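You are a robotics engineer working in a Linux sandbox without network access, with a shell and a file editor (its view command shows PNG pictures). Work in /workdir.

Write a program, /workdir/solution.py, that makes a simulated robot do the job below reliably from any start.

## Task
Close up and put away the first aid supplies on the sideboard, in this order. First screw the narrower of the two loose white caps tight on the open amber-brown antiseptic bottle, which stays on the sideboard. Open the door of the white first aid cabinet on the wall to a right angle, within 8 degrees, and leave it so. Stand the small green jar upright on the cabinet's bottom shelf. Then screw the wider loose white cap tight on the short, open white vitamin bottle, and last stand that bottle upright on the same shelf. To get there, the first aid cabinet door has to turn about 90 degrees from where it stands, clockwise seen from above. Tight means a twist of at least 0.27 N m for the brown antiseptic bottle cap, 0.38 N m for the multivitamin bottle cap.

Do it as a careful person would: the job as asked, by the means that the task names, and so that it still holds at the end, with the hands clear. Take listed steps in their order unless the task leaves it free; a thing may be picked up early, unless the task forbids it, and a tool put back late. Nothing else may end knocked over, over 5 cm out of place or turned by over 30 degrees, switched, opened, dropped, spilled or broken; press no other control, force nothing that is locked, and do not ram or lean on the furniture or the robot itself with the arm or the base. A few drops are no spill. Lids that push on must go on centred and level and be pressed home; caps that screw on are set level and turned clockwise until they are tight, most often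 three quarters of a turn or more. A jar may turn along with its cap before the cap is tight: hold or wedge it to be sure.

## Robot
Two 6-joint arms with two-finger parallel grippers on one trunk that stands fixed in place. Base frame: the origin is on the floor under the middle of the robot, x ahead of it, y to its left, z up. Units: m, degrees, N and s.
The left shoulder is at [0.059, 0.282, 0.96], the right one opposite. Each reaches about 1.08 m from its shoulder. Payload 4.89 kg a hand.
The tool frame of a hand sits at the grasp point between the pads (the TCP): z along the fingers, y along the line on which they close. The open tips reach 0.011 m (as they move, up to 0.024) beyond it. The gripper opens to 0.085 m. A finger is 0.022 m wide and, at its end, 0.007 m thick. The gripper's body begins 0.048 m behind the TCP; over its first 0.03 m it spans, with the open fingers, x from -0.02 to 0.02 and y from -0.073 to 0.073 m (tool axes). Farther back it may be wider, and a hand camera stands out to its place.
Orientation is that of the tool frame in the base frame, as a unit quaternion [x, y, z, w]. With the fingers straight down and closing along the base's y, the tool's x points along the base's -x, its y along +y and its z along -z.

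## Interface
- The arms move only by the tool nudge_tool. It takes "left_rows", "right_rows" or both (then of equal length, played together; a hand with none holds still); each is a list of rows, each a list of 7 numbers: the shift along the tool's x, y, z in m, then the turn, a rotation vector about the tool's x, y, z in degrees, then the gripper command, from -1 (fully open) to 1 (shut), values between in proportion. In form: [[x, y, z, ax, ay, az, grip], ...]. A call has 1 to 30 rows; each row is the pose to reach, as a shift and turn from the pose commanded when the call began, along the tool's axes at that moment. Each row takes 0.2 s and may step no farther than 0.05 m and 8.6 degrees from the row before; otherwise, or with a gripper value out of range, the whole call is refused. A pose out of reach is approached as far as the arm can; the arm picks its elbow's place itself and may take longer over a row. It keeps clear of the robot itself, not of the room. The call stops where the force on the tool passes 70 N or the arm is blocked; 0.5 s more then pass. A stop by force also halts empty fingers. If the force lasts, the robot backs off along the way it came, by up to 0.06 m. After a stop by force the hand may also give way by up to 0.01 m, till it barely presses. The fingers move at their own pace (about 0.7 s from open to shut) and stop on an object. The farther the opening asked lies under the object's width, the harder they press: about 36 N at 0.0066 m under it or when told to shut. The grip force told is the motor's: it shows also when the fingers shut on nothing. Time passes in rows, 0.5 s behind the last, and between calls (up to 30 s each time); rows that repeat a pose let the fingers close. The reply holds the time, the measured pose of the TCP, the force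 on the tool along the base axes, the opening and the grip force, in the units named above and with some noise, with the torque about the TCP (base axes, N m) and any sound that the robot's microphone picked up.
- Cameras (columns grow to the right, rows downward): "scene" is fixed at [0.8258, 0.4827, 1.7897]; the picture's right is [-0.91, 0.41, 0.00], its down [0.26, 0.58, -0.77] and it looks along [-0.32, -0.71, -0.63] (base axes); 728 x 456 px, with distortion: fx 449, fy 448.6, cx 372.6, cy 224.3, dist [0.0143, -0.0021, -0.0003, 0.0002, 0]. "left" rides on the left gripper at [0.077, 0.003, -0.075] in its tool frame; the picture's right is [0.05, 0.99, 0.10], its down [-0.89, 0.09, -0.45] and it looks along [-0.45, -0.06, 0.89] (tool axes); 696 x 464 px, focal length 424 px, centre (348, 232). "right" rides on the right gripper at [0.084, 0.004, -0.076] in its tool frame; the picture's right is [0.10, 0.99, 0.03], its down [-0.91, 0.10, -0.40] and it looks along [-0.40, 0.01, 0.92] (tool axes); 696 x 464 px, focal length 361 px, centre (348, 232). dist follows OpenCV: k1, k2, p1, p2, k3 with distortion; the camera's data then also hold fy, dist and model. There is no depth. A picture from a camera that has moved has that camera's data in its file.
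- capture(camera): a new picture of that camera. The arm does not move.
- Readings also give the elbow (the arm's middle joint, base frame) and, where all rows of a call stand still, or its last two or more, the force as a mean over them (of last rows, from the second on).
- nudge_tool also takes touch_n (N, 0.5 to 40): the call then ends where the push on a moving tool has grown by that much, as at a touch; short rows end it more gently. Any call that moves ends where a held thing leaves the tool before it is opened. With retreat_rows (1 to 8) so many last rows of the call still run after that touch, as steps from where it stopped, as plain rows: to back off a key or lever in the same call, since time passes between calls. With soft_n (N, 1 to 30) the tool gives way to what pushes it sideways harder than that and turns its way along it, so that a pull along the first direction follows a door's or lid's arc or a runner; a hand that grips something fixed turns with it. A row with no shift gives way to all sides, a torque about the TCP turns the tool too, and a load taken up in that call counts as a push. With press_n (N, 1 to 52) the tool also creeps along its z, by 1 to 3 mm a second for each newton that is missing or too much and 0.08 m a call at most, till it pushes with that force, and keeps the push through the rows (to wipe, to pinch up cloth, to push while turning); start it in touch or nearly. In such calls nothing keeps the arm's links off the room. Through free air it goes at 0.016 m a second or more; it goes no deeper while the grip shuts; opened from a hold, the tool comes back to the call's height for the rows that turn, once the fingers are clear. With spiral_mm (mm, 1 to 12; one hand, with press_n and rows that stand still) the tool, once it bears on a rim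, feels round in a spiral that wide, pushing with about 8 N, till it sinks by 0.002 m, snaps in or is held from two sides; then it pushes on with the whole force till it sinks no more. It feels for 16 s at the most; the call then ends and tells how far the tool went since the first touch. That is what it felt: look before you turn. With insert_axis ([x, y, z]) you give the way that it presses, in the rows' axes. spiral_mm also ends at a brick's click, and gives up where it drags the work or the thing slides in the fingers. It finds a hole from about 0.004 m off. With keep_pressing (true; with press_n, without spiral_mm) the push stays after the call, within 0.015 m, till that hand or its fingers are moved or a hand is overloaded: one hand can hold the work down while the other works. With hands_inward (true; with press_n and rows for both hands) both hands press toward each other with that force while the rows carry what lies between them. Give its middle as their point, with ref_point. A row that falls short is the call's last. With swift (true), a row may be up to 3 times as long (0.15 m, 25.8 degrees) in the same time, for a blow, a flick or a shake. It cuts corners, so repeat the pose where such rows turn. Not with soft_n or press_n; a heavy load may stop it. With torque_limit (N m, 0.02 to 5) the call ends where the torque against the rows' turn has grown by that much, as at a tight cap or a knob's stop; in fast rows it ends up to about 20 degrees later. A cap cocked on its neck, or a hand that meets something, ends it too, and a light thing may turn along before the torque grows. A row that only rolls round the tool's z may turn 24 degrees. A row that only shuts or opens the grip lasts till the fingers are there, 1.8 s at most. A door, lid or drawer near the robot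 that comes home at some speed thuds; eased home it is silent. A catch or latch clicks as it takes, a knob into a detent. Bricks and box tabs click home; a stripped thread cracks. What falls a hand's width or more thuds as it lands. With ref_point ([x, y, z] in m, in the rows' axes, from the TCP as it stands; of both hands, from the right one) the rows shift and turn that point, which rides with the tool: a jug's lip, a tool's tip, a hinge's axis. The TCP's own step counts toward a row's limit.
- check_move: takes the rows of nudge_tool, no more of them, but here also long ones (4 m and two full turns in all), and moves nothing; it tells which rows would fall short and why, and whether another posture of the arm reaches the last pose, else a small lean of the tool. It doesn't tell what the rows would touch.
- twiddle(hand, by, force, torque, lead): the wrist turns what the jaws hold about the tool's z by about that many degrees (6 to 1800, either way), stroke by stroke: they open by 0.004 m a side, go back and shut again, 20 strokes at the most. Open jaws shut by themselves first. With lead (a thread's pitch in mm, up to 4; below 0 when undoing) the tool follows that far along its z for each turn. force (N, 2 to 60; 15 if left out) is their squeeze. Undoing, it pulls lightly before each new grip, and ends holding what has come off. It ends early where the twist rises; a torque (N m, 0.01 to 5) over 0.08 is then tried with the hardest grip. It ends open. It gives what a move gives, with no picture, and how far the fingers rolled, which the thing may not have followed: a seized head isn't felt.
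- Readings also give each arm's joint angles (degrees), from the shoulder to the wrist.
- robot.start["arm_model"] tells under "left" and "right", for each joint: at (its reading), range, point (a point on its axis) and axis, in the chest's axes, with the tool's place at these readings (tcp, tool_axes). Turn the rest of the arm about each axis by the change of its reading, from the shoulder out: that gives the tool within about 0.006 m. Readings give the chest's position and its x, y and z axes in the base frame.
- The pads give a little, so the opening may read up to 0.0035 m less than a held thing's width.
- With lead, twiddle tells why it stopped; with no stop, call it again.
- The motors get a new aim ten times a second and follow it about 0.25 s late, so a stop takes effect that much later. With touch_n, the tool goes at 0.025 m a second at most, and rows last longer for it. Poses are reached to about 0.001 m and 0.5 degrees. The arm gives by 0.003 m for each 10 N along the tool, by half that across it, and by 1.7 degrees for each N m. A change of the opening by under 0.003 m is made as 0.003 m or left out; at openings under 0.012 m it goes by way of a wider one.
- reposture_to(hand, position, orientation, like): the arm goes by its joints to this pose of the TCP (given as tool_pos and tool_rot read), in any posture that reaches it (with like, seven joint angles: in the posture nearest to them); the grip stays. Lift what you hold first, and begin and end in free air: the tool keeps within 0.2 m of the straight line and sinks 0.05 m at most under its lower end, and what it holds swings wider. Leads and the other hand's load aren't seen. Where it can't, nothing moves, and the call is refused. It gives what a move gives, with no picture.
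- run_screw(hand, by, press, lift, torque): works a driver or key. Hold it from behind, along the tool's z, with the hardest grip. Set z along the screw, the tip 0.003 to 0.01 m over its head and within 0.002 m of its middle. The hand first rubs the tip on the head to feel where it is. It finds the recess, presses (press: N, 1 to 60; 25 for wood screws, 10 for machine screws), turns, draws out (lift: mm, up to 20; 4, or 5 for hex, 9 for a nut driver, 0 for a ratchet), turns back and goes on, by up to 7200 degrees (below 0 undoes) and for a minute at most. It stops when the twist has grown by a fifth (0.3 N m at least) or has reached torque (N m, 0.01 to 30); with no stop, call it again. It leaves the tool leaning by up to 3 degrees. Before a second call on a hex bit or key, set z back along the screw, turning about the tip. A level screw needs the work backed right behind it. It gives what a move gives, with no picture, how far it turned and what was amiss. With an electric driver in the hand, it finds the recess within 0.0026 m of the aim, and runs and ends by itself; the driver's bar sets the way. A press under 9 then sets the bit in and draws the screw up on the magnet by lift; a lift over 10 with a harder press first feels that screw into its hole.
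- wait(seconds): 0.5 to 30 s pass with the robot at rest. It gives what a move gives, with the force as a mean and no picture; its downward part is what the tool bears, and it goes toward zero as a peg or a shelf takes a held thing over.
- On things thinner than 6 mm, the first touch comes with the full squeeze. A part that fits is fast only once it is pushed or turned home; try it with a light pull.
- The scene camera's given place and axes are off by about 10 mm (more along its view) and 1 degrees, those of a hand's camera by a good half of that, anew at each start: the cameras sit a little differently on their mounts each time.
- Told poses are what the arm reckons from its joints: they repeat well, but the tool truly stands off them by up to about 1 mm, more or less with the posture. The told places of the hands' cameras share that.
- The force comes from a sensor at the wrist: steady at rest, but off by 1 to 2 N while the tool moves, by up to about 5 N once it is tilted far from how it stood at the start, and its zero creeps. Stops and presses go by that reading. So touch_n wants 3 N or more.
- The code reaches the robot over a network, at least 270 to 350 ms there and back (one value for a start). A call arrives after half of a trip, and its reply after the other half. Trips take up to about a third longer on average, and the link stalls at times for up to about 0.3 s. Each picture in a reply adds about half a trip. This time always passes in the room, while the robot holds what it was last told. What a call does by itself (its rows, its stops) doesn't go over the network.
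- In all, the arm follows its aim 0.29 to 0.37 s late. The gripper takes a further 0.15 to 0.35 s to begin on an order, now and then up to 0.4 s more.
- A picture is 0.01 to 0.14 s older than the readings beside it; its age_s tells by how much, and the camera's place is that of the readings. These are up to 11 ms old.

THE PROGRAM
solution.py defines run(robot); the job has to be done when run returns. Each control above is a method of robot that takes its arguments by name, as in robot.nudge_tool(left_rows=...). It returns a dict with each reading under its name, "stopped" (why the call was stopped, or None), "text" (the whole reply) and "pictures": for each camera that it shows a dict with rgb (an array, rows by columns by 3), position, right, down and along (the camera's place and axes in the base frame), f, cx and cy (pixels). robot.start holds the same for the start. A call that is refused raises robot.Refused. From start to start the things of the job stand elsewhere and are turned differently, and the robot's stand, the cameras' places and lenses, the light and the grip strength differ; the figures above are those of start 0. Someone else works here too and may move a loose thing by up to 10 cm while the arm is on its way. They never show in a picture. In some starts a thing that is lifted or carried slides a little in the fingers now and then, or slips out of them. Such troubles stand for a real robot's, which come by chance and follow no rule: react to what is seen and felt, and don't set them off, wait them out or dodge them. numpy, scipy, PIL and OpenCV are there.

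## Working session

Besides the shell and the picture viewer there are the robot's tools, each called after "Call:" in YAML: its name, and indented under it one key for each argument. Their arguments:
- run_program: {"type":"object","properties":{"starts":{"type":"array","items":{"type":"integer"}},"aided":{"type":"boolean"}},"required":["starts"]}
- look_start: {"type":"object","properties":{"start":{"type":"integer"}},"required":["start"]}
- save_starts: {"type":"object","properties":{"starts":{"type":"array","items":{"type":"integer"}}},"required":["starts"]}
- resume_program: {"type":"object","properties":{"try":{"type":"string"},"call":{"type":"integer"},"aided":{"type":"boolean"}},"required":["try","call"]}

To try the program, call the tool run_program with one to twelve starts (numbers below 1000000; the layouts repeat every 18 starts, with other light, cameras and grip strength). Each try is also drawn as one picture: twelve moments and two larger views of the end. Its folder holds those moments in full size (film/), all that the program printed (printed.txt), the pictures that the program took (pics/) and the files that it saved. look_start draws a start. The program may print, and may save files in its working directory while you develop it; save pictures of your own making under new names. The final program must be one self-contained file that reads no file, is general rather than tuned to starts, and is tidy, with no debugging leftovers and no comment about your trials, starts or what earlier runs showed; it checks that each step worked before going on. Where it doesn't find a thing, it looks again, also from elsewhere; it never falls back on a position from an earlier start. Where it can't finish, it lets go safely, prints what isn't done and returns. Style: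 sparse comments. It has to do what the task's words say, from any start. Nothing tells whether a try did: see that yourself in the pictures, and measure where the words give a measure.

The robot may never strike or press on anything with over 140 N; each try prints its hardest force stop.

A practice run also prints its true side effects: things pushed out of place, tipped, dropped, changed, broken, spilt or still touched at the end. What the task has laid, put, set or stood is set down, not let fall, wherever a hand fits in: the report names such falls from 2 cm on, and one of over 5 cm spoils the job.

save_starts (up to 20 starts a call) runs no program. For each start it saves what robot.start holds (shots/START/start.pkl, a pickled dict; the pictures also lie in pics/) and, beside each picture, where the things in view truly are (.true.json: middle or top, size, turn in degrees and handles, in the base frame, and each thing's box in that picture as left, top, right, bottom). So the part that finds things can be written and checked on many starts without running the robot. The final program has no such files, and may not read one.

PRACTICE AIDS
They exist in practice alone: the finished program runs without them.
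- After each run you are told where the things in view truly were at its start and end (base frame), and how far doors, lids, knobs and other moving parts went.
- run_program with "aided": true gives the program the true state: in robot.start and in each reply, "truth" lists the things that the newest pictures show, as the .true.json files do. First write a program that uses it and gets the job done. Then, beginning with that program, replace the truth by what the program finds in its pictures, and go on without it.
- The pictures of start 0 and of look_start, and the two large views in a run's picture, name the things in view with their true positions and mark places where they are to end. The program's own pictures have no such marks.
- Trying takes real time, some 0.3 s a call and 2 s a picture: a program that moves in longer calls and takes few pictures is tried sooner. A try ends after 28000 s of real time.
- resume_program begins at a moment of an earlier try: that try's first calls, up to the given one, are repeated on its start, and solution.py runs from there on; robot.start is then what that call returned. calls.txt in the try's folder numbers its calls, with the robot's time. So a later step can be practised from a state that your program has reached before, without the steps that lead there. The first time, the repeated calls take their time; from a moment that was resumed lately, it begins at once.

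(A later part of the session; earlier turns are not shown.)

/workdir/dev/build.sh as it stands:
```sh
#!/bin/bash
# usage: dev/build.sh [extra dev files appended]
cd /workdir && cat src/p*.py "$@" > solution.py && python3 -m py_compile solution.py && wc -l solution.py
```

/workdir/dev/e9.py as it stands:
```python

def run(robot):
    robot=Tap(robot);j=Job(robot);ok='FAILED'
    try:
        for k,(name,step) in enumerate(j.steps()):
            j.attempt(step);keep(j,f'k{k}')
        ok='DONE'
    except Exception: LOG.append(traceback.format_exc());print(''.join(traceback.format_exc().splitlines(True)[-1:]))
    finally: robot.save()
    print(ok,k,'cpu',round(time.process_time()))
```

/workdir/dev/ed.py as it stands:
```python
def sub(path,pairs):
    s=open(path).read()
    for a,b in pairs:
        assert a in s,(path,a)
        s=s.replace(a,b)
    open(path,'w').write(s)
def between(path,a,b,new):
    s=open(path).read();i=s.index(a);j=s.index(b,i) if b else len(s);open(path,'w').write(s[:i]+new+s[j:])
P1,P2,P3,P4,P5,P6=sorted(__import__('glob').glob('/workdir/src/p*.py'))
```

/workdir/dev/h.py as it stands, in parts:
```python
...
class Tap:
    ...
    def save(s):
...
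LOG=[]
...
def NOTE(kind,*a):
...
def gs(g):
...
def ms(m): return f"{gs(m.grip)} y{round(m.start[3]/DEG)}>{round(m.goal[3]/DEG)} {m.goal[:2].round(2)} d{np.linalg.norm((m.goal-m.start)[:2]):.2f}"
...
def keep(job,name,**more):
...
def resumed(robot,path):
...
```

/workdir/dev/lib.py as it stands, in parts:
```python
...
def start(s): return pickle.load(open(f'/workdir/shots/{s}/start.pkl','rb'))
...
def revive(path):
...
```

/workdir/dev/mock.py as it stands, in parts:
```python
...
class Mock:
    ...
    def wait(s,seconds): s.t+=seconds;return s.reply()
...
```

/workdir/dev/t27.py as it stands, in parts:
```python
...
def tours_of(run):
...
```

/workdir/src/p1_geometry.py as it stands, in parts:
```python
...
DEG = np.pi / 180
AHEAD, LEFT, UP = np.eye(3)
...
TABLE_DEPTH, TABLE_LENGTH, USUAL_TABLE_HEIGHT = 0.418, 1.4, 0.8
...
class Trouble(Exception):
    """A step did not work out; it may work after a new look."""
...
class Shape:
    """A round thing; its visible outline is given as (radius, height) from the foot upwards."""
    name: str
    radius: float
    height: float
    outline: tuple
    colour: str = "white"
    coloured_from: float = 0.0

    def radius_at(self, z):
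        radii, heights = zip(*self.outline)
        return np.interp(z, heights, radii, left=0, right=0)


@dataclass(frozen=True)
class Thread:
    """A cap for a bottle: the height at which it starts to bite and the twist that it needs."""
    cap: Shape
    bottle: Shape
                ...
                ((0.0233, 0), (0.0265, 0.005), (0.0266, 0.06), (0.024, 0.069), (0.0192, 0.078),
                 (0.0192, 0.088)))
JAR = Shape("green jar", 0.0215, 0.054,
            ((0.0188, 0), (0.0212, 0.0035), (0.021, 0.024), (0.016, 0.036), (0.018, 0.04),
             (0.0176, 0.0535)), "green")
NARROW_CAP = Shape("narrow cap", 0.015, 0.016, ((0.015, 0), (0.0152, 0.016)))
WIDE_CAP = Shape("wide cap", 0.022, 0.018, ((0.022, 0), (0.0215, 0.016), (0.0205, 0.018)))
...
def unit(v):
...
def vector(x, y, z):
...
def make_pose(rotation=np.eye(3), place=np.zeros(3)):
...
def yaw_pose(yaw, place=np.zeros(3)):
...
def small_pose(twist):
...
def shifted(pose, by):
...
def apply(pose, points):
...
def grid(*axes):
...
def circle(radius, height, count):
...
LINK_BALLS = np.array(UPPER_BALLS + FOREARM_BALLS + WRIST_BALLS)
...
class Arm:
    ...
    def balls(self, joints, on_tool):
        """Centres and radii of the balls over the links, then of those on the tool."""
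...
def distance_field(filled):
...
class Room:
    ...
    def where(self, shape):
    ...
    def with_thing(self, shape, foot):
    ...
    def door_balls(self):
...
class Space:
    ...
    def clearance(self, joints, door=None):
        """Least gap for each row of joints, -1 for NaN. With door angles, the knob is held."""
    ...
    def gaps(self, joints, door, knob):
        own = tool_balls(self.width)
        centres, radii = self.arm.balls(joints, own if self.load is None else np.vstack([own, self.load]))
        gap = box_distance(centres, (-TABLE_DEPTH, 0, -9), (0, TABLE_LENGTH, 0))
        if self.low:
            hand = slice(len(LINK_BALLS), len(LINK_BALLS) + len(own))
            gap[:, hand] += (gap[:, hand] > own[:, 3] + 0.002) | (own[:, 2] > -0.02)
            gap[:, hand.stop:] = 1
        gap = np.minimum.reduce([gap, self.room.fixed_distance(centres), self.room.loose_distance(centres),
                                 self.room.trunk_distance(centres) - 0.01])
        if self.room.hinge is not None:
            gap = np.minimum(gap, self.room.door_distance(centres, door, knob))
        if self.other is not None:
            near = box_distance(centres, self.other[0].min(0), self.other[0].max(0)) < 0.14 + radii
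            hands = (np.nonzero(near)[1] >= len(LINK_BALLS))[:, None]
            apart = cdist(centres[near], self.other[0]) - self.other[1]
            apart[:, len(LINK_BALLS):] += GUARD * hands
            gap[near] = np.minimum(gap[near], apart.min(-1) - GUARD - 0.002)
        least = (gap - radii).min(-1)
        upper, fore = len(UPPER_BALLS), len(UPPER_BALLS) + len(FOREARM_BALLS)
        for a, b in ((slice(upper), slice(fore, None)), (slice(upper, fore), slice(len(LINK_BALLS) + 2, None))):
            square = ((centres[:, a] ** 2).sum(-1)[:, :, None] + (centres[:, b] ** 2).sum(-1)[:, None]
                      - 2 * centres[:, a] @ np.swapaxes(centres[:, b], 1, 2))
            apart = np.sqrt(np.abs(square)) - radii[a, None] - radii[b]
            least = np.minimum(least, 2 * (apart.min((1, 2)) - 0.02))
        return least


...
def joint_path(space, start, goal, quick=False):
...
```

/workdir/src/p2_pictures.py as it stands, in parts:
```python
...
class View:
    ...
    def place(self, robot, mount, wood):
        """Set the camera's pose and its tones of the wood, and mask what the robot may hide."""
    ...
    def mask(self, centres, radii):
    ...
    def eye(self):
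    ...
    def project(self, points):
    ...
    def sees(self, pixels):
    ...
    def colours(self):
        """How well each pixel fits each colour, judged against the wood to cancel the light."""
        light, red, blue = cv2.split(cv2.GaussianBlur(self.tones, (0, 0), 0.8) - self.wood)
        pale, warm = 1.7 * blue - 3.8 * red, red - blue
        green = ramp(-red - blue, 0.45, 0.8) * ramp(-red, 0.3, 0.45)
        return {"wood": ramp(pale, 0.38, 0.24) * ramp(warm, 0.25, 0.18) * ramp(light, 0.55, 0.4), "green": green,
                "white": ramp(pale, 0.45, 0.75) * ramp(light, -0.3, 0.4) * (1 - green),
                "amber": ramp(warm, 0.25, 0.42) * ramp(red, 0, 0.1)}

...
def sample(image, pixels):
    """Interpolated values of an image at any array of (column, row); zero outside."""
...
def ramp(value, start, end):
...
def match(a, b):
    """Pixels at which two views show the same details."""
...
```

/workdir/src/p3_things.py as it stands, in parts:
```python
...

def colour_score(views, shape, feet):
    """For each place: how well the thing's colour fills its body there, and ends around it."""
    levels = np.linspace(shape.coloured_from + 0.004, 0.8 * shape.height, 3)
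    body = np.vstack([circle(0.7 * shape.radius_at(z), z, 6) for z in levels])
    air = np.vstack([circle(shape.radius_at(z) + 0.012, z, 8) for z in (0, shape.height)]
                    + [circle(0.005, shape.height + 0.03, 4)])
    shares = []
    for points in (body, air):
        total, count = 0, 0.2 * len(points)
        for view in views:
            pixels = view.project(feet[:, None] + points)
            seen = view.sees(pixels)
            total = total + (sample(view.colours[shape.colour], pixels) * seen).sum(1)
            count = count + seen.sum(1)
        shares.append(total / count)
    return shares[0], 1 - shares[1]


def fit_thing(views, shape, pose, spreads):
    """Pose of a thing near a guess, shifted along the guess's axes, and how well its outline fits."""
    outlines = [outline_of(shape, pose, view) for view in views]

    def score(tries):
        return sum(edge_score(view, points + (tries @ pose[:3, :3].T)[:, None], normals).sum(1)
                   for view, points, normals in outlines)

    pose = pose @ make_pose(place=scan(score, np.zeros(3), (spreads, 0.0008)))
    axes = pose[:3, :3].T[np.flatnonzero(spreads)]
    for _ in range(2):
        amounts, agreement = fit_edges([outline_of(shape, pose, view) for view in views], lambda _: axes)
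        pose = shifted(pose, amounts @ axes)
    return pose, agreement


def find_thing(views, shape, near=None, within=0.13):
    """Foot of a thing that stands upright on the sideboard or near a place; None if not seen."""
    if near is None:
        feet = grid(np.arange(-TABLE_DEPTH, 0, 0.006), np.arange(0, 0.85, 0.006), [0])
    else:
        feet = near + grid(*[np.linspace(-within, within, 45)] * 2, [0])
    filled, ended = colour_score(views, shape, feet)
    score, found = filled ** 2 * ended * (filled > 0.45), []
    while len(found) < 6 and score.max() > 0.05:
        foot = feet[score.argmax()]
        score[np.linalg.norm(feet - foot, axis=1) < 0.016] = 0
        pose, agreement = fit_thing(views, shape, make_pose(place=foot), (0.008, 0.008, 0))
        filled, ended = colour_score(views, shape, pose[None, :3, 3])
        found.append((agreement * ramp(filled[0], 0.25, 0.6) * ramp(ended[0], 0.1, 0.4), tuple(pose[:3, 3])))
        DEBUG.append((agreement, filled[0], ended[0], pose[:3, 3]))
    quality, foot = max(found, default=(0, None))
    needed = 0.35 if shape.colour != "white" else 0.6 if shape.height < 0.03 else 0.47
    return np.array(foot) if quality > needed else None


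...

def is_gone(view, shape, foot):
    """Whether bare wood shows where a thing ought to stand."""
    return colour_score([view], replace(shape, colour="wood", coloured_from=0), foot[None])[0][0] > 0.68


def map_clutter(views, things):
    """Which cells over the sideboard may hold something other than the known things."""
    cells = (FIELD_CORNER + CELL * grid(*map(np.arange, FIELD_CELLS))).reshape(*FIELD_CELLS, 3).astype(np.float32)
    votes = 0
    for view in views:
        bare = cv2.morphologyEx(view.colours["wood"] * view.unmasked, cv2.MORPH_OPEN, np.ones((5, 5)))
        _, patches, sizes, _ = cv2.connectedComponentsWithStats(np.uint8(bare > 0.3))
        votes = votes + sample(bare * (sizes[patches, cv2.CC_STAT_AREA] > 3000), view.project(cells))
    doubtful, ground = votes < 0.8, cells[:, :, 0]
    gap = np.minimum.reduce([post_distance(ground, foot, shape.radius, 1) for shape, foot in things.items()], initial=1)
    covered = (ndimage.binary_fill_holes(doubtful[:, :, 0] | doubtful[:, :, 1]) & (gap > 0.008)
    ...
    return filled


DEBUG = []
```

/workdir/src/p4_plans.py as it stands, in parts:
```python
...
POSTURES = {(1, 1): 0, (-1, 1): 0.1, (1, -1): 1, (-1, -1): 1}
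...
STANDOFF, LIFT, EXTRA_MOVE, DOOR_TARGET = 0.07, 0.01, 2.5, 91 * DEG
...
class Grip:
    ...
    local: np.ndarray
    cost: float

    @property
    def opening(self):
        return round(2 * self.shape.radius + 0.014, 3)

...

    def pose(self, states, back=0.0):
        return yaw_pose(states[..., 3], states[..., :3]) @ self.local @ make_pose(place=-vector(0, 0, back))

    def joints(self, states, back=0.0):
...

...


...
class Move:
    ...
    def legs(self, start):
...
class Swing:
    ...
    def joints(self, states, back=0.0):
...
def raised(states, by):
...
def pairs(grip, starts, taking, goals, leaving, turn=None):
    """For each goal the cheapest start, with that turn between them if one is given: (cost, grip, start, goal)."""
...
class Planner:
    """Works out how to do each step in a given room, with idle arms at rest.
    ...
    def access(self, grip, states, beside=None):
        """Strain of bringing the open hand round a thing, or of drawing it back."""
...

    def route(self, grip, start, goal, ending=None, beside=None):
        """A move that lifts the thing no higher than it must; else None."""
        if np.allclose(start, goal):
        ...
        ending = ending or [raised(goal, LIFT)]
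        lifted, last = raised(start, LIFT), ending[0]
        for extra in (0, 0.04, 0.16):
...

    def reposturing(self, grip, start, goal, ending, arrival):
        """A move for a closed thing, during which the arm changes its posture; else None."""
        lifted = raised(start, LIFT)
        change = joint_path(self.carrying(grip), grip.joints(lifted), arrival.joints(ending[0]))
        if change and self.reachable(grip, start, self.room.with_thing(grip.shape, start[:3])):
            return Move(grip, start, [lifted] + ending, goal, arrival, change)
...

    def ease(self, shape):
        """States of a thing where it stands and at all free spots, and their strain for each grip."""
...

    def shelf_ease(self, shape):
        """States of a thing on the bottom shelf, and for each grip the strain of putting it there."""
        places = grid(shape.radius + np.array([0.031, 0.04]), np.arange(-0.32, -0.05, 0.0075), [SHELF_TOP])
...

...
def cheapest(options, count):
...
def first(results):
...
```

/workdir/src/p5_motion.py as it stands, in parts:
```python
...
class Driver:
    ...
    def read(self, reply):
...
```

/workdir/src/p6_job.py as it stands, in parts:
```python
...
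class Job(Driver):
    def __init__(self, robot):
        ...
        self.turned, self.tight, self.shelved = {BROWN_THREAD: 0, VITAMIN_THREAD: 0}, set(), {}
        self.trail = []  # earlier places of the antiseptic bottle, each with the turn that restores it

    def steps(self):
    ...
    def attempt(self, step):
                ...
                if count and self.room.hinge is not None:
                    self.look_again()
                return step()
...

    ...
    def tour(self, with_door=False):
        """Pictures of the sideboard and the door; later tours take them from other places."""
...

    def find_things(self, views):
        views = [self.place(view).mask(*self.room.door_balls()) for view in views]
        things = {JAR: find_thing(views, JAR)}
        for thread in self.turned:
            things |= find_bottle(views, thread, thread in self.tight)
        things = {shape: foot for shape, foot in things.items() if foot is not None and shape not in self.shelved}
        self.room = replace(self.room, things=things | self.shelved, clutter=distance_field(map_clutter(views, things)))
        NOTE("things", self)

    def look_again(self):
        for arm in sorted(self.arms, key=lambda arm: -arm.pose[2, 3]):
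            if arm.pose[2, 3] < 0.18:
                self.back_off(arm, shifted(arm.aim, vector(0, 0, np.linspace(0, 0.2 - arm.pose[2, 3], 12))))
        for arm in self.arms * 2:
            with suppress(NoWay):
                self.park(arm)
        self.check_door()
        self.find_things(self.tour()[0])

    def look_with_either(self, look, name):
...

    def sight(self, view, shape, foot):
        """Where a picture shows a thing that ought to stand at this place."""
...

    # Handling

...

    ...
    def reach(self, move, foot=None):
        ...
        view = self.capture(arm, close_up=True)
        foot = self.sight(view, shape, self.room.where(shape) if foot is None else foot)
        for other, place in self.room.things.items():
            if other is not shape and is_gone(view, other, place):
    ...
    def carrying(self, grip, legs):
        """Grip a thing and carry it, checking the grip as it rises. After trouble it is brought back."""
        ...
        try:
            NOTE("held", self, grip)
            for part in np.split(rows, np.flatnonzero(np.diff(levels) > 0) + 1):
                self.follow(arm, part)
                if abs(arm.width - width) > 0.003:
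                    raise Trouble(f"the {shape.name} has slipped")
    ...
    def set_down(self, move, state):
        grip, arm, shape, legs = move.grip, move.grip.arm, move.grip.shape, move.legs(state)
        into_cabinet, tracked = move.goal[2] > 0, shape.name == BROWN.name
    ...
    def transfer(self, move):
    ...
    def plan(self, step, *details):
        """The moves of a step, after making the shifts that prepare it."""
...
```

```bash
cd /workdir/dev && python3 - <<'E'
from ed import *
sub(P1,[("""    coloured_from: float = 0.0

""","""    coloured_from: float = 0.0
    fallen_tilt: float = 90 * DEG

"""),
("""        return np.interp(z, heights, radii, left=0, right=0)
""","""        return np.interp(z, heights, radii, left=0, right=0)

    @cached_property
    def fallen(self):
        \"\"\"Its pose when it lies across the origin with its top towards x.\"\"\"
        return small_pose([0, 0, self.radius, 0, self.fallen_tilt, 0]) @ make_pose(place=-0.45 * self.height * UP)
"""),
("""                 (0.0192, 0.088)))""","""                 (0.0192, 0.088)), "pale")"""),
("""(0.0176, 0.0535)), "green")""","""(0.0176, 0.0535)), "green", fallen_tilt=96 * DEG)"""),
("""        centres, radii = self.arm.balls(joints, own if self.load is None else np.vstack([own, self.load]))
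""","""        on_tool = own if self.load is None else np.vstack([own, self.load])
        centres, radii = self.arm.balls(joints, on_tool)
"""),
("""            hand = slice(len(LINK_BALLS), len(LINK_BALLS) + len(own))
            gap[:, hand] += (gap[:, hand] > own[:, 3] + 0.002) | (own[:, 2] > -0.02)
            gap[:, hand.stop:] = 1
""","""            lowest = np.full(len(on_tool), 0.003)
            lowest[:len(own)] = np.where(own[:, 2] > -0.02, 0.003, own[:, 3] + 0.002)
            gap[:, len(LINK_BALLS):] += gap[:, len(LINK_BALLS):] > lowest
""")])
sub(P2,[("""        return {"wood": ramp(pale, 0.38, 0.24) * ramp(warm, 0.25, 0.18) * ramp(light, 0.55, 0.4), "green": green,
                "white": ramp(pale, 0.45, 0.75) * ramp(light, -0.3, 0.4) * (1 - green),
""","""        grey = ramp(pale, 0.45, 0.75) * (1 - green)
        return {"wood": ramp(pale, 0.38, 0.24) * ramp(warm, 0.25, 0.18) * ramp(light, 0.55, 0.4), "green": green,
                "white": grey * ramp(light, -0.3, 0.4), "pale": grey * ramp(light, -0.9, -0.2),
""")])
between(P3,"def colour_score","def fit_thing",'''def colour_score(views, shape, feet, stance=np.eye(4)):
    """For each place: how well the thing's colour fills its body there, and ends around it."""
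    levels = np.linspace(shape.coloured_from + 0.004, 0.8 * shape.height, 3)
    body = np.vstack([circle(0.7 * shape.radius_at(z), z, 6) for z in levels])
    air = np.vstack([circle(shape.radius_at(z) + 0.012, z, 8) for z in (0, shape.height)]
                    + [circle(0.005, shape.height + 0.03, 4)])
    shares = []
    for points in (apply(stance, body), apply(stance, air)):
        total, count = 0, 0.2 * len(points)
        for view in views:
            pixels = view.project(feet[:, None] + points)
            seen = view.sees(pixels)
            total = total + (sample(view.colours[shape.colour], pixels) * seen).sum(1)
            count = count + seen.sum(1)
        shares.append(total / count)
    return shares[0], 1 - shares[1]


''')
between(P3,"def find_thing","def is_gone",'''def likely_places(views, shape, stances, count, near=None):
    """The places, on the sideboard or close round a given one, where the colours suit a thing best."""
    if near is None:
        feet = grid(np.arange(-TABLE_DEPTH, -shape.radius, 0.006), np.arange(0, 0.85, 0.006), [0])
    else:
        feet = near + grid(*[(-0.004, 0, 0.004)] * 2, [0])
    filled, ended = np.stack([colour_score(views, shape, feet, stance) for stance in stances], 1)
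    score, places = (filled ** 2 * ended * (filled > 0.4)).max(0), []
    while len(places) < count and score.max() > 0.05:
        places.append(feet[score.argmax()])
        score[np.linalg.norm(feet - places[-1], axis=1) < 0.016] = 0
    return places


def best_match(views, shape, guesses):
    """How far the best of these poses exceeds the least believable fit, and that pose refined."""
    found = []
    for guess in guesses:
        pose, agreement = fit_thing(views, shape, guess, 0.008 * (np.abs(guess[2, :3]) < 0.5))
        (filled,), (ended,) = colour_score(views, shape, np.zeros((1, 3)), pose)
        found.append((agreement * ramp(filled, 0.25, 0.6) * ramp(ended, 0.1, 0.4), pose))
        DEBUG.append((agreement, filled, ended, pose[:3, 3]))
    quality, pose = max(found, key=lambda match: match[0], default=(0, None))
    return quality - {"white": 0.6, "pale": 0.52}.get(shape.colour, 0.4), pose


def find_thing(views, shape, near=None):
    """Foot of a thing that stands upright on the sideboard or close to a place; None if not seen."""
    places = likely_places(views, shape, [np.eye(4)], 12, near)
    excess, pose = best_match(views, shape, [make_pose(place=place) for place in places])
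    return pose[:3, 3] if excess > 0 else None


def find_fallen(views, shape):
    """Place and heading of a thing if it lies on its side; else None."""
    upright = [make_pose(place=place) for place in likely_places(views, shape, [np.eye(4)], 12)]
    stances = yaw_pose(np.arange(0, 360, 10) * DEG) @ shape.fallen
    lying = [shifted(stance, place) for place in likely_places(views, shape, stances[:18:3], 3) for stance in stances]
    excess, pose = best_match(views, shape, upright + lying)
    if pose is None or pose[2, 2] > 0.5:
        return None
    middle = pose @ np.linalg.inv(shape.fallen)
    excess, pose = best_match(views, shape, middle @ yaw_pose(np.arange(-6, 7, 2) * DEG) @ shape.fallen)
    middle = pose @ np.linalg.inv(shape.fallen)
    return np.array([*middle[:2, 3], 0, np.arctan2(middle[1, 0], middle[0, 0])]) if excess > 0 else None


def find_bottle(views, thread, tight):
    """Feet of a bottle and its cap, or of the two as one where the cap sits on the neck."""
    cap = None if tight else find_thing(views, thread.cap)
    bottle = find_thing(views, thread.closed if cap is None else thread.bottle)
    if cap is None and bottle is not None:
        if tight or find_thing(views, thread.cap, bottle + thread.seat * UP) is not None:
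            return {thread.closed: bottle}
    return {thread.bottle: bottle, thread.cap: cap}


''')
sub(P3,[('''def map_clutter(views, things):
    """Which cells over the sideboard may hold something other than the known things."""''','''def map_clutter(views, known):
    """Which cells over the sideboard may hold something other than the known (shape, foot) pairs."""'''),
("for shape, foot in things.items()], initial=1)","for shape, foot in known], initial=1)")])
sub(P4,[("""    cost: float

""","""    cost: float
    fallen: bool = False

"""),
("""        return yaw_pose(states[..., 3], states[..., :3]) @ self.local @ make_pose(place=-vector(0, 0, back))
""","""        local = self.shape.fallen @ self.local if self.fallen else self.local
        return yaw_pose(states[..., 3], states[..., :3]) @ local @ make_pose(place=-vector(0, 0, back))
"""),
("""    def route(self, grip, start, goal, ending=None, beside=None):
""","""    def lifted(self, grip, state, height, beside=None):
        \"\"\"The state straight above another, as near to that height as there is room.\"\"\"
        states = state + np.outer(np.linspace(LIFT, np.clip(height, LIFT, 0.1), 19), np.eye(4)[2])
        gaps = self.carrying(grip, beside).clearance(grip.joints(states))
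        free = np.logical_and.accumulate(gaps > min(gaps[0] - 0.001, 0.014))
        return states[-1 if free.all() else max(free.sum() - 3, 0)]

    def route(self, grip, start, goal, ending=None, beside=None):
"""),
("lifted, last = raised(start, LIFT), ending[0]","lifted, last = self.lifted(grip, start, ending[0][2], beside), ending[0]"),
("""        \"\"\"A move for a closed thing, during which the arm changes its posture; else None.\"\"\"
        lifted = raised(start, LIFT)
        change = joint_path(self.carrying(grip), grip.joints(lifted), arrival.joints(ending[0]))
""","""        \"\"\"A move for a closed thing, during which it tilts or the arm changes its posture; else None.\"\"\"
        lifted = self.lifted(grip, start, ending[0][2])
        change = joint_path(replace(self.carrying(grip), low=False), grip.joints(lifted), arrival.joints(ending[0]))
"""),
("""    def shelf_ease(self, shape):
""","""    def righting(self, shape, start):
        \"\"\"The plan to stand a fallen thing up again.\"\"\"
        (goals, ease), options = self.ease(shape), []
        for (grip, _), (arrival, leaving) in itertools.product(ease.items(), repeat=2):
            if grip.arm is arrival.arm and np.array_equal(grip.local, arrival.local):
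                grip = replace(grip, fallen=True)
                sweep = np.abs(arrival.joints(goals) - grip.joints(start)).max(1)
                costs = self.access(grip, start[None]) + leaving + np.nan_to_num(sweep) + POSTURES[grip.posture]
                options.append((costs.min() + (grip.posture != arrival.posture), grip, goals[costs.argmin()], arrival))
        move = first(self.reposturing(grip, start, goal, [self.lifted(arrival, goal, 0.05), raised(goal, LIFT)], arrival)
                     for _, grip, goal, arrival in cheapest(options, 12))
        return move and ([], [move])

    def shelf_ease(self, shape):
""")])
between(P6,"    def find_things","    def look_again",'''    def find_things(self, views):
        """Map the sideboard anew. Gives the states of the things that have fallen over."""
        views = [self.place(view).mask(*self.room.door_balls()) for view in views]
        things = {JAR: find_thing(views, JAR)}
        for thread in self.turned:
            things |= find_bottle(views, thread, thread in self.tight)
        fallen = {shape: state for shape in self.dropped if (state := find_fallen(views, shape)) is not None}
        things |= {shape: state[:3] for shape, state in fallen.items()}
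        things = {shape: foot for shape, foot in things.items() if foot is not None and shape not in self.shelved}
        ends = [(shape, apply(yaw_pose(state[3], state[:3]), share * shape.height * AHEAD))
                for shape, state in fallen.items() for share in (-0.3, 0.4)]
        clutter = distance_field(map_clutter(views, [*things.items(), *ends]))
        self.room = replace(self.room, things=things | self.shelved, clutter=clutter)
        NOTE("things", self)
        NOTE("fallen", list(fallen.values()))
        return fallen

''')
sub(P6,[("        self.find_things(self.tour()[0])\n","""        for shape, state in self.find_things(self.tour()[0]).items():
            self.transfer(*self.plan(Planner.righting, shape, state))
"""),("look_again","recover"),
("        self.trail = []  #","        self.dropped = set()\n        self.trail = []  #"),
("""            NOTE("held", self, grip)
            self.read(self.robot.wait(seconds=0.5))
""","""            NOTE("held", self, grip)
            self.dropped |= {shape} - {NARROW_CAP, WIDE_CAP}
            self.read(self.robot.wait(seconds=0.5))
""")])
E
cat > t29.py <<'E'
from t27 import *
run='025_start11'
for k,t in enumerate(tours_of(run)):
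    t0=time.time();DEBUG.clear();s=find_fallen(t,JAR);print(s,round(time.time()-t0,1),np.round(sorted([d[0] for d in DEBUG])[-3:],2))
    j=revive(run+'/t146.pkl');T=t[-1].p['truth'];a=apply(j.room.robot,np.array(T['green balm jar']['centre']));b=apply(j.room.robot,np.array(T['balm jar lid']['centre']));print(' true',a,np.arctan2(*(b-a)[1::-1]))
    if s is not None: print(np.round([d[0] for d in DEBUG],2)[-115:-7].reshape(3,-1)[0])
t0=time.time();p=Planner(j.arms,j.room.with_thing(JAR,s[:3])).righting(JAR,s);print(ms(p[1][0]),gs(p[1][0].arrival),np.array(p[1][0].change)/DEG,time.time()-t0)
E
python3 t29.py; cat e10.py
```

```text
None 13.6 [0.73 0.76 0.77]
 true [-0.2825  0.3614  0.0264] 0.0
[-0.3107  0.409   0.      1.8151] 14.0 [0.71 0.74 0.74]
 true [-0.3096  0.4098  0.0224] 1.8146498265873718
[0.28 0.28 0.28 0.31 0.28 0.33 0.31 0.33 0.42 0.5  0.7  0.58 0.47 0.37 0.34 0.29 0.32 0.3  0.32 0.29 0.29 0.29 0.25 0.26 0.27 0.28 0.38 0.42 0.42 0.44 0.4  0.42 0.33 0.3  0.28 0.32]
[-0.3108  0.4091  0.      1.8151] 14.3 [0.74 0.76 0.79]
 true [-0.3096  0.4098  0.0224] 1.8146498265873718
[0.23 0.32 0.32 0.3  0.29 0.32 0.31 0.37 0.42 0.54 0.74 0.59 0.48 0.39 0.34 0.3  0.31 0.31 0.28 0.29 0.32 0.25 0.24 0.25 0.29 0.33 0.37 0.43 0.4  0.41 0.38 0.37 0.33 0.31 0.33 0.29]
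l(1, 1) p21+ y104>10 [-0.31  0.25] d0.16 n3 z0.05 l(1, 1) p21+ [[   7.4089   28.9981  103.0108  140.8347   64.3802  -70.2475]
 [   7.4089   28.9981  108.7961  140.8347   22.4638   -8.3413]
 [  35.5715   39.9188  104.7406  149.3198   17.6467    7.6648]
 [  45.3288   41.3299   98.8609  190.874    99.6222 -122.6438]
 [  42.5978   54.8836   93.2574  207.8434  134.7361 -157.645 ]] 8.915010213851929

def run(robot):
    robot,j,more=resumed(robot,'019_start9/k4.pkl');arm=j.arms[1];robot.loud=True
    g=[g for g in grips_of(JAR,arm) if gs(g)=='r(-1, 1) p21+'][0]
    arm.aim=arm.pose;arm.opening=.043-.013
    try:
      for k in range(9):
        j.play(arm,[shifted(arm.aim,UP*.0075),shifted(arm.aim,UP*.015)])
        NOTE('held',j,g);print(g.state(arm.pose,np.zeros(4))[2].round(3),arm.force,robot.last['clock'])
    except Trouble as e: print(e);NOTE('held',j,g)
    robot.save()
```

```bash
cd /workdir/dev && python3 - <<'E'
from ed import *
sub(P4,[("self.lifted(arrival, goal, 0.05)","self.lifted(arrival, goal, 0.08)")])
E
cat > mk.sh <<'E'
#!/bin/bash
# usage: mk.sh RUN/state.pkl firststep laststep 'python prelude'
cat > /workdir/dev/e11.py <<F

def run(robot):
    robot,j,more=resumed(robot,'$1');ok='FAILED';k=None
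    for a,v in dict(dropped=set()).items(): j.__dict__.setdefault(a,v)
    try:
        $4
        for k,(name,step) in list(enumerate(j.steps()))[$2:$3+1]:
            j.attempt(step);keep(j,f'k{k}')
        ok='DONE'
    except Exception: LOG.append(traceback.format_exc());print(''.join(traceback.format_exc().splitlines(True)[-3:]))
    finally: robot.save()
    print(ok,k,'cpu',round(time.process_time()))
F
/workdir/dev/build.sh dev/h.py dev/e11.py
E
chmod +x mk.sh; ./mk.sh 025_start11/t113.pkl 6 6 'j.dropped={JAR};j.recover()'
```

```text
2098 solution.py
```

Call:
resume_program:
  try: "025_start11"
  call: 113
  aided: true

```text
start 11: the program ran to its end; ended at 532 s after 31 calls; force stops 0; side effects: balm jar tipped; picture: runs/026_start11/film.png
truly, at the start (base frame, m): brown antiseptic bottle middle [0.805, 0.063, 0.859], turned -22.0 degrees; first aid cabinet door middle [0.815, -0.075, 1.343], turned to 0.0 degrees (shut 0.0, open 105.0); green balm jar middle [0.68, 0.047, 0.818], turned 82.0 degrees; multivitamin bottle middle [0.71, -0.073, 0.841], turned -47.0 degrees
truly, at the end (base frame, m): brown antiseptic bottle middle [0.806, 0.064, 0.859], turned -27.0 degrees; first aid cabinet door middle [0.639, 0.115, 1.343], turned to 92.1 degrees (shut 0.0, open 105.0); green balm jar middle [0.656, 0.097, 0.814], turned 12.0 degrees; bottom first aid cabinet shelf top [0.888, -0.079, 1.125], turned -94.0 degrees; multivitamin bottle middle [0.71, -0.073, 0.841], turned -47.0 degrees; balm jar lid middle [0.652, 0.119, 0.812], turned 12.0 degrees; tumbler middle [0.74, 0.213, 0.839], turned -66.0 degrees; teaspoon middle [0.59, 0.264, 0.8], turned -88.0 degrees; brown antiseptic bottle cap middle [0.806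, 0.064, 0.92], turned 85.0 degrees; tumbler middle [0.727, 0.364, 0.839], turned -107.0 degrees; surface cleaner bottle middle [0.917, 0.068, 0.906], turned -72.0 degrees; water bottle middle [0.925, 0.205, 0.9], turned -37.0 degrees; multivitamin bottle cap middle [0.66, -0.159, 0.802], turned 35.0 degrees; medicine bottle middle [0.904, -0.093, 0.861], turned -153.0 degrees; lid middle [0.904, -0.093, 0.923], turned -153.0 degrees; top sideboard drawer middle [0.71, 0.384, 0.623], slid to 0.0 (shut 0.0, open 0.308)
truly, parts that move: first aid cabinet door turns from 0 (shut) to 105 (open) degrees: 0 at the start, 0 to 92.1 on the way, 92.1 at the end; kitchen scale tare button slides from 0 (shut) to 2 (open) mm: -0 at the start, -0 to -0 on the way, -0 at the end; surface cleaner bottle trigger turns from 0 (shut) to 20 (open) degrees: -0 at the start, -0 to -0 on the way, -0 at the end; top sideboard drawer slides from 0 (shut) to 308 (open) mm: 0 at the start, 0 to 0 on the way, 0 at the end
  File "solution.py", line 1742, in sight
    raise Trouble(f"the {shape.name} is not where it should be")
<run_path>.Trouble: the green jar is not where it should be

FAILED None cpu 34
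```

```bash
cd /workdir/dev && python3 - <<'E'
from ed import *
between(P6,"    def sight(","    # Handling",'''    def sight(self, view, shape, foot, stance=np.eye(4)):
        """Where a picture shows a thing that ought to be at this place."""
        pose, agreement = fit_thing([view], shape, shifted(stance, foot))
        NOTE("sight", self, view, shape, pose, agreement, foot)
        error = (pose[:3, 3] - stance[:3, 3] - foot) * (1, 1, 0)
        if agreement < 0.42 or is_gone(view, shape, foot + error, stance):
            raise Trouble(f"the {shape.name} is not where it should be")
        # A level view tells distance poorly, so small shifts along it are not believed.
        ray = unit(foot + shape.height / 2 * UP - view.eye)
        along, doubt = unit(ray * (1, 1, 0)), 0.004 * ramp(abs(ray[2]), 0.6, 0.2)
        return foot + error - along * np.clip(error @ along, -doubt, doubt)

''')
sub(P3,[('''def fit_thing(views, shape, pose, spreads):
    """Pose of a thing near a guess, shifted along the guess's axes, and how well its outline fits."""
''','''def fit_thing(views, shape, pose, spreads=None):
    """Pose of a thing near a guess, shifted along its level axes or as told, and how well its outline fits."""
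    spreads = spreads or 0.008 * (np.abs(pose[2, :3]) < 0.5)
'''),("fit_thing(views, shape, guess, 0.008 * (np.abs(guess[2, :3]) < 0.5))","fit_thing(views, shape, guess)"),
('''def is_gone(view, shape, foot):
    """Whether bare wood shows where a thing ought to stand."""
    return colour_score([view], replace(shape, colour="wood", coloured_from=0), foot[None])[0][0] > 0.68''',
'''def is_gone(view, shape, foot, stance=np.eye(4)):
    """Whether bare wood shows where a thing ought to be."""
    return colour_score([view], replace(shape, colour="wood", coloured_from=0), foot[None], stance)[0][0] > 0.68''')])
sub(P6,[("make_pose(place=foot), (0.008, 0.008, 0))","make_pose(place=foot))"),
("""        foot = self.sight(view, shape, self.room.where(shape) if foot is None else foot)
""","""        stance = yaw_pose(move.start[3]) @ shape.fallen if move.grip.fallen else np.eye(4)
        foot = self.sight(view, shape, self.room.where(shape) if foot is None else foot, stance)
""")])
E
./mk.sh 025_start11/t113.pkl 6 6 'j.dropped={JAR};j.recover()'
```

```text
2101 solution.py
```

Call:
resume_program:
  try: "025_start11"
  call: 113
  aided: true

```text
start 11: the program ran to its end; ended at 650 s after 66 calls; force stops 0; side effects: none; picture: runs/027_start11/film.png
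truly, at the start (base frame, m): brown antiseptic bottle middle [0.805, 0.063, 0.859], turned -22.0 degrees; first aid cabinet door middle [0.815, -0.075, 1.343], turned to 0.0 degrees (shut 0.0, open 105.0); green balm jar middle [0.68, 0.047, 0.818], turned 82.0 degrees; multivitamin bottle middle [0.71, -0.073, 0.841], turned -47.0 degrees
truly, at the end (base frame, m): brown antiseptic bottle middle [0.806, 0.064, 0.859], turned -27.0 degrees; first aid cabinet door middle [0.639, 0.115, 1.343], turned to 92.1 degrees (shut 0.0, open 105.0); green balm jar middle [0.855, -0.166, 1.15], turned -103.0 degrees; bottom first aid cabinet shelf top [0.888, -0.079, 1.125], turned -94.0 degrees; multivitamin bottle middle [0.71, -0.073, 0.841], turned -47.0 degrees; balm jar lid middle [0.855, -0.166, 1.172], turned -103.0 degrees; vitamin D bottle middle [0.888, -0.079, 1.323], turned -95.0 degrees; box of plasters middle [0.895, 0.029, 1.178], turned -92.0 degrees; vitamin D bottle cap middle [0.888, -0.079, 1.365], turned -95.0 degrees; vitamin D bottle middle [0.895, 0.029, 1.323], turned -92.0 degrees; lid middle [0.904, -0.093, 0.923], turned -153.0 degrees; cold relief box middle [0.883, -0.16, 1.455], turned -96.0 degrees; paracetamol box middle [0.893, 0.003, 1.455], turned -94.0 degrees; surface cleaner bottle trigger middle [0.908, 0.097, 0.973], turned to -0.0 degrees (shut 0.0, open 20.0); medicine bottle middle [0.904, -0.093, 0.861], turned -153.0 degrees; multivitamin bottle cap middle [0.66, -0.159, 0.802], turned 35.0 degrees
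truly, parts that move: first aid cabinet door turns from 0 (shut) to 105 (open) degrees: 0 at the start, 0 to 92.1 on the way, 92.1 at the end; kitchen scale tare button slides from 0 (shut) to 2 (open) mm: -0 at the start, -0 to -0 on the way, -0 at the end; surface cleaner bottle trigger turns from 0 (shut) to 20 (open) degrees: -0 at the start, -0 to -0 on the way, -0 at the end; right sideboard door turns from 0 (shut) to 108 (open) degrees: 0 at the start, 0 to 0 on the way, 0 at the end
DONE 6 cpu 42
```

```bash
cd /workdir && cut -c1-170 runs/027_start11/log.txt; dev/mk.sh 025_start11/k5.pkl 6 6 'pass'
```

```text
angle 92.6 [-0.76 -0.04 0.5 ]
things [('gree', [-311, 409, 0], np.float64(7.8)), ('anti', [-158, 387, 0], np.float64(1.4)), ('vita', [-245, 243, 0], np.float64(1.4)), ('wide', [-289, 154, 0], np.float
fallen [array([-0.3108, 0.4092, 0. , 1.8151])]
plan l(1, 1) p21+ y104>10 [-0.31 0.25] d0.16
sight #29 green jar agr 0.82 wood 0.00 off [ 5.9 -23.1 24. ] err [ 4.7 -23.7 31.6] 96
held # 32 [27.6 -0.4 28.1] 95 0.0415
held # 40 [ 0.3 0.5 -1.8] 4 0.0413
lower [-7.6 -1.7 7.4]
sight #44 green jar agr 0.71 wood 0.04 off [-4.4 -3.8 0. ] err [ 1.4 1.9 -1.4] 0
plan r(-1, 1) p21+ y0>0 [-0.09 0.16] d0.24
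sight #50 green jar agr 0.76 wood 0.07 off [-2.6 -1.5 0. ] err [-1.1 0.4 -1.4] 0
held # 53 [0.7 0.3 1.3] 0 0.0424
held # 59 [ 0.1 -1.1 1.3] 0 0.042
lower [ 0.5 -0.7 -1.8]
sight #66 green jar agr 0.81 wood 0.00 off [-3. -0. 0.] err [-2.8 0.4 0.5] 0
kept k6 call 66 t 650
2101 solution.py
```

Call:
resume_program:
  try: "025_start11"
  call: 100
  aided: true

```text
start 11: the program ran to its end; ended at 580 s after 61 calls; force stops 0; side effects: none; picture: runs/028_start11/film.png
truly, at the start (base frame, m): brown antiseptic bottle middle [0.805, 0.063, 0.859], turned -22.0 degrees; first aid cabinet door middle [0.815, -0.075, 1.343], turned to 0.0 degrees (shut 0.0, open 105.0); green balm jar middle [0.68, 0.047, 0.818], turned 82.0 degrees; multivitamin bottle middle [0.71, -0.073, 0.841], turned -47.0 degrees
truly, at the end (base frame, m): brown antiseptic bottle middle [0.806, 0.064, 0.859], turned -27.0 degrees; first aid cabinet door middle [0.639, 0.115, 1.343], turned to 92.1 degrees (shut 0.0, open 105.0); green balm jar middle [0.861, -0.083, 1.15], turned 84.0 degrees; bottom first aid cabinet shelf top [0.888, -0.079, 1.125], turned -94.0 degrees; multivitamin bottle middle [0.71, -0.073, 0.841], turned -47.0 degrees; balm jar lid middle [0.861, -0.083, 1.172], turned 84.0 degrees; box of plasters middle [0.895, 0.029, 1.178], turned -92.0 degrees; vitamin D bottle middle [0.888, -0.079, 1.323], turned -95.0 degrees; vitamin D bottle middle [0.895, 0.029, 1.323], turned -92.0 degrees; vitamin D bottle cap middle [0.888, -0.079, 1.365], turned -95.0 degrees; lid middle [0.904, -0.093, 0.923], turned -153.0 degrees; brown antiseptic bottle cap middle [0.806, 0.064, 0.92], turned 85.0 degrees; surface cleaner bottle trigger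 middle [0.908, 0.097, 0.973], turned to -0.0 degrees (shut 0.0, open 20.0); cold relief box middle [0.883, -0.16, 1.455], turned -96.0 degrees; paracetamol box middle [0.893, 0.003, 1.455], turned -94.0 degrees; medicine bottle middle [0.904, -0.093, 0.861], turned -153.0 degrees
truly, parts that move: first aid cabinet door turns from 0 (shut) to 105 (open) degrees: 0 at the start, 0 to 92.1 on the way, 92.1 at the end; kitchen scale tare button slides from 0 (shut) to 2 (open) mm: -0 at the start, -0 to -0 on the way, -0 at the end; surface cleaner bottle trigger turns from 0 (shut) to 20 (open) degrees: -0 at the start, -0 to -0 on the way, -0 at the end; top sideboard drawer slides from 0 (shut) to 308 (open) mm: 0 at the start, 0 to 0 on the way, 0 at the end
# 9 nudge_tool {'stopped': 'stopped in row 10 (right hand): the held thing left the tool'}
TROUBLE # 13 stopped in row 10 (right hand): the held thing left the tool; the commanded pose is now the measured one
DONE 6 cpu 46
```

```bash
cd /workdir && cut -c1-150 runs/028_start11/log.txt | grep -E "held|fallen|things"; cd dev; python3 - <<'E'
from ed import *
sub(P6,[("grip, arm, shape, legs = move.grip, move.grip.arm, move.grip.shape, move.legs(state)","grip, arm, shape, legs = move.arrival or move.grip, move.grip.arm, move.grip.shape, move.legs(state)")])
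E
cd ..; dev/build.sh dev/h.py dev/e9.py
```

```text
held # 8 [ 0.4 -0. 1.2] 0 0.0424
# 9 nudge_tool {'stopped': 'stopped in row 10 (right hand): the held thing left the tool'}
held # 10 [ 8. 15.1 -70.1] 0 0.03
TROUBLE # 13 stopped in row 10 (right hand): the held thing left the tool; the commanded pose is now the measured one
things [('gree', [-266, 353, 0], np.float64(1.4)), ('anti', [-158, 387, 0], np.float64(1.4)), ('vita', [-245, 244, 0], np.float64(1.4)), ('wide', [-28
fallen []
held # 48 [ 2.2 -0.6 0.8] 0 0.0424
held # 54 [ 2.1 -0.2 1.6] 0 0.0424
2099 solution.py
```

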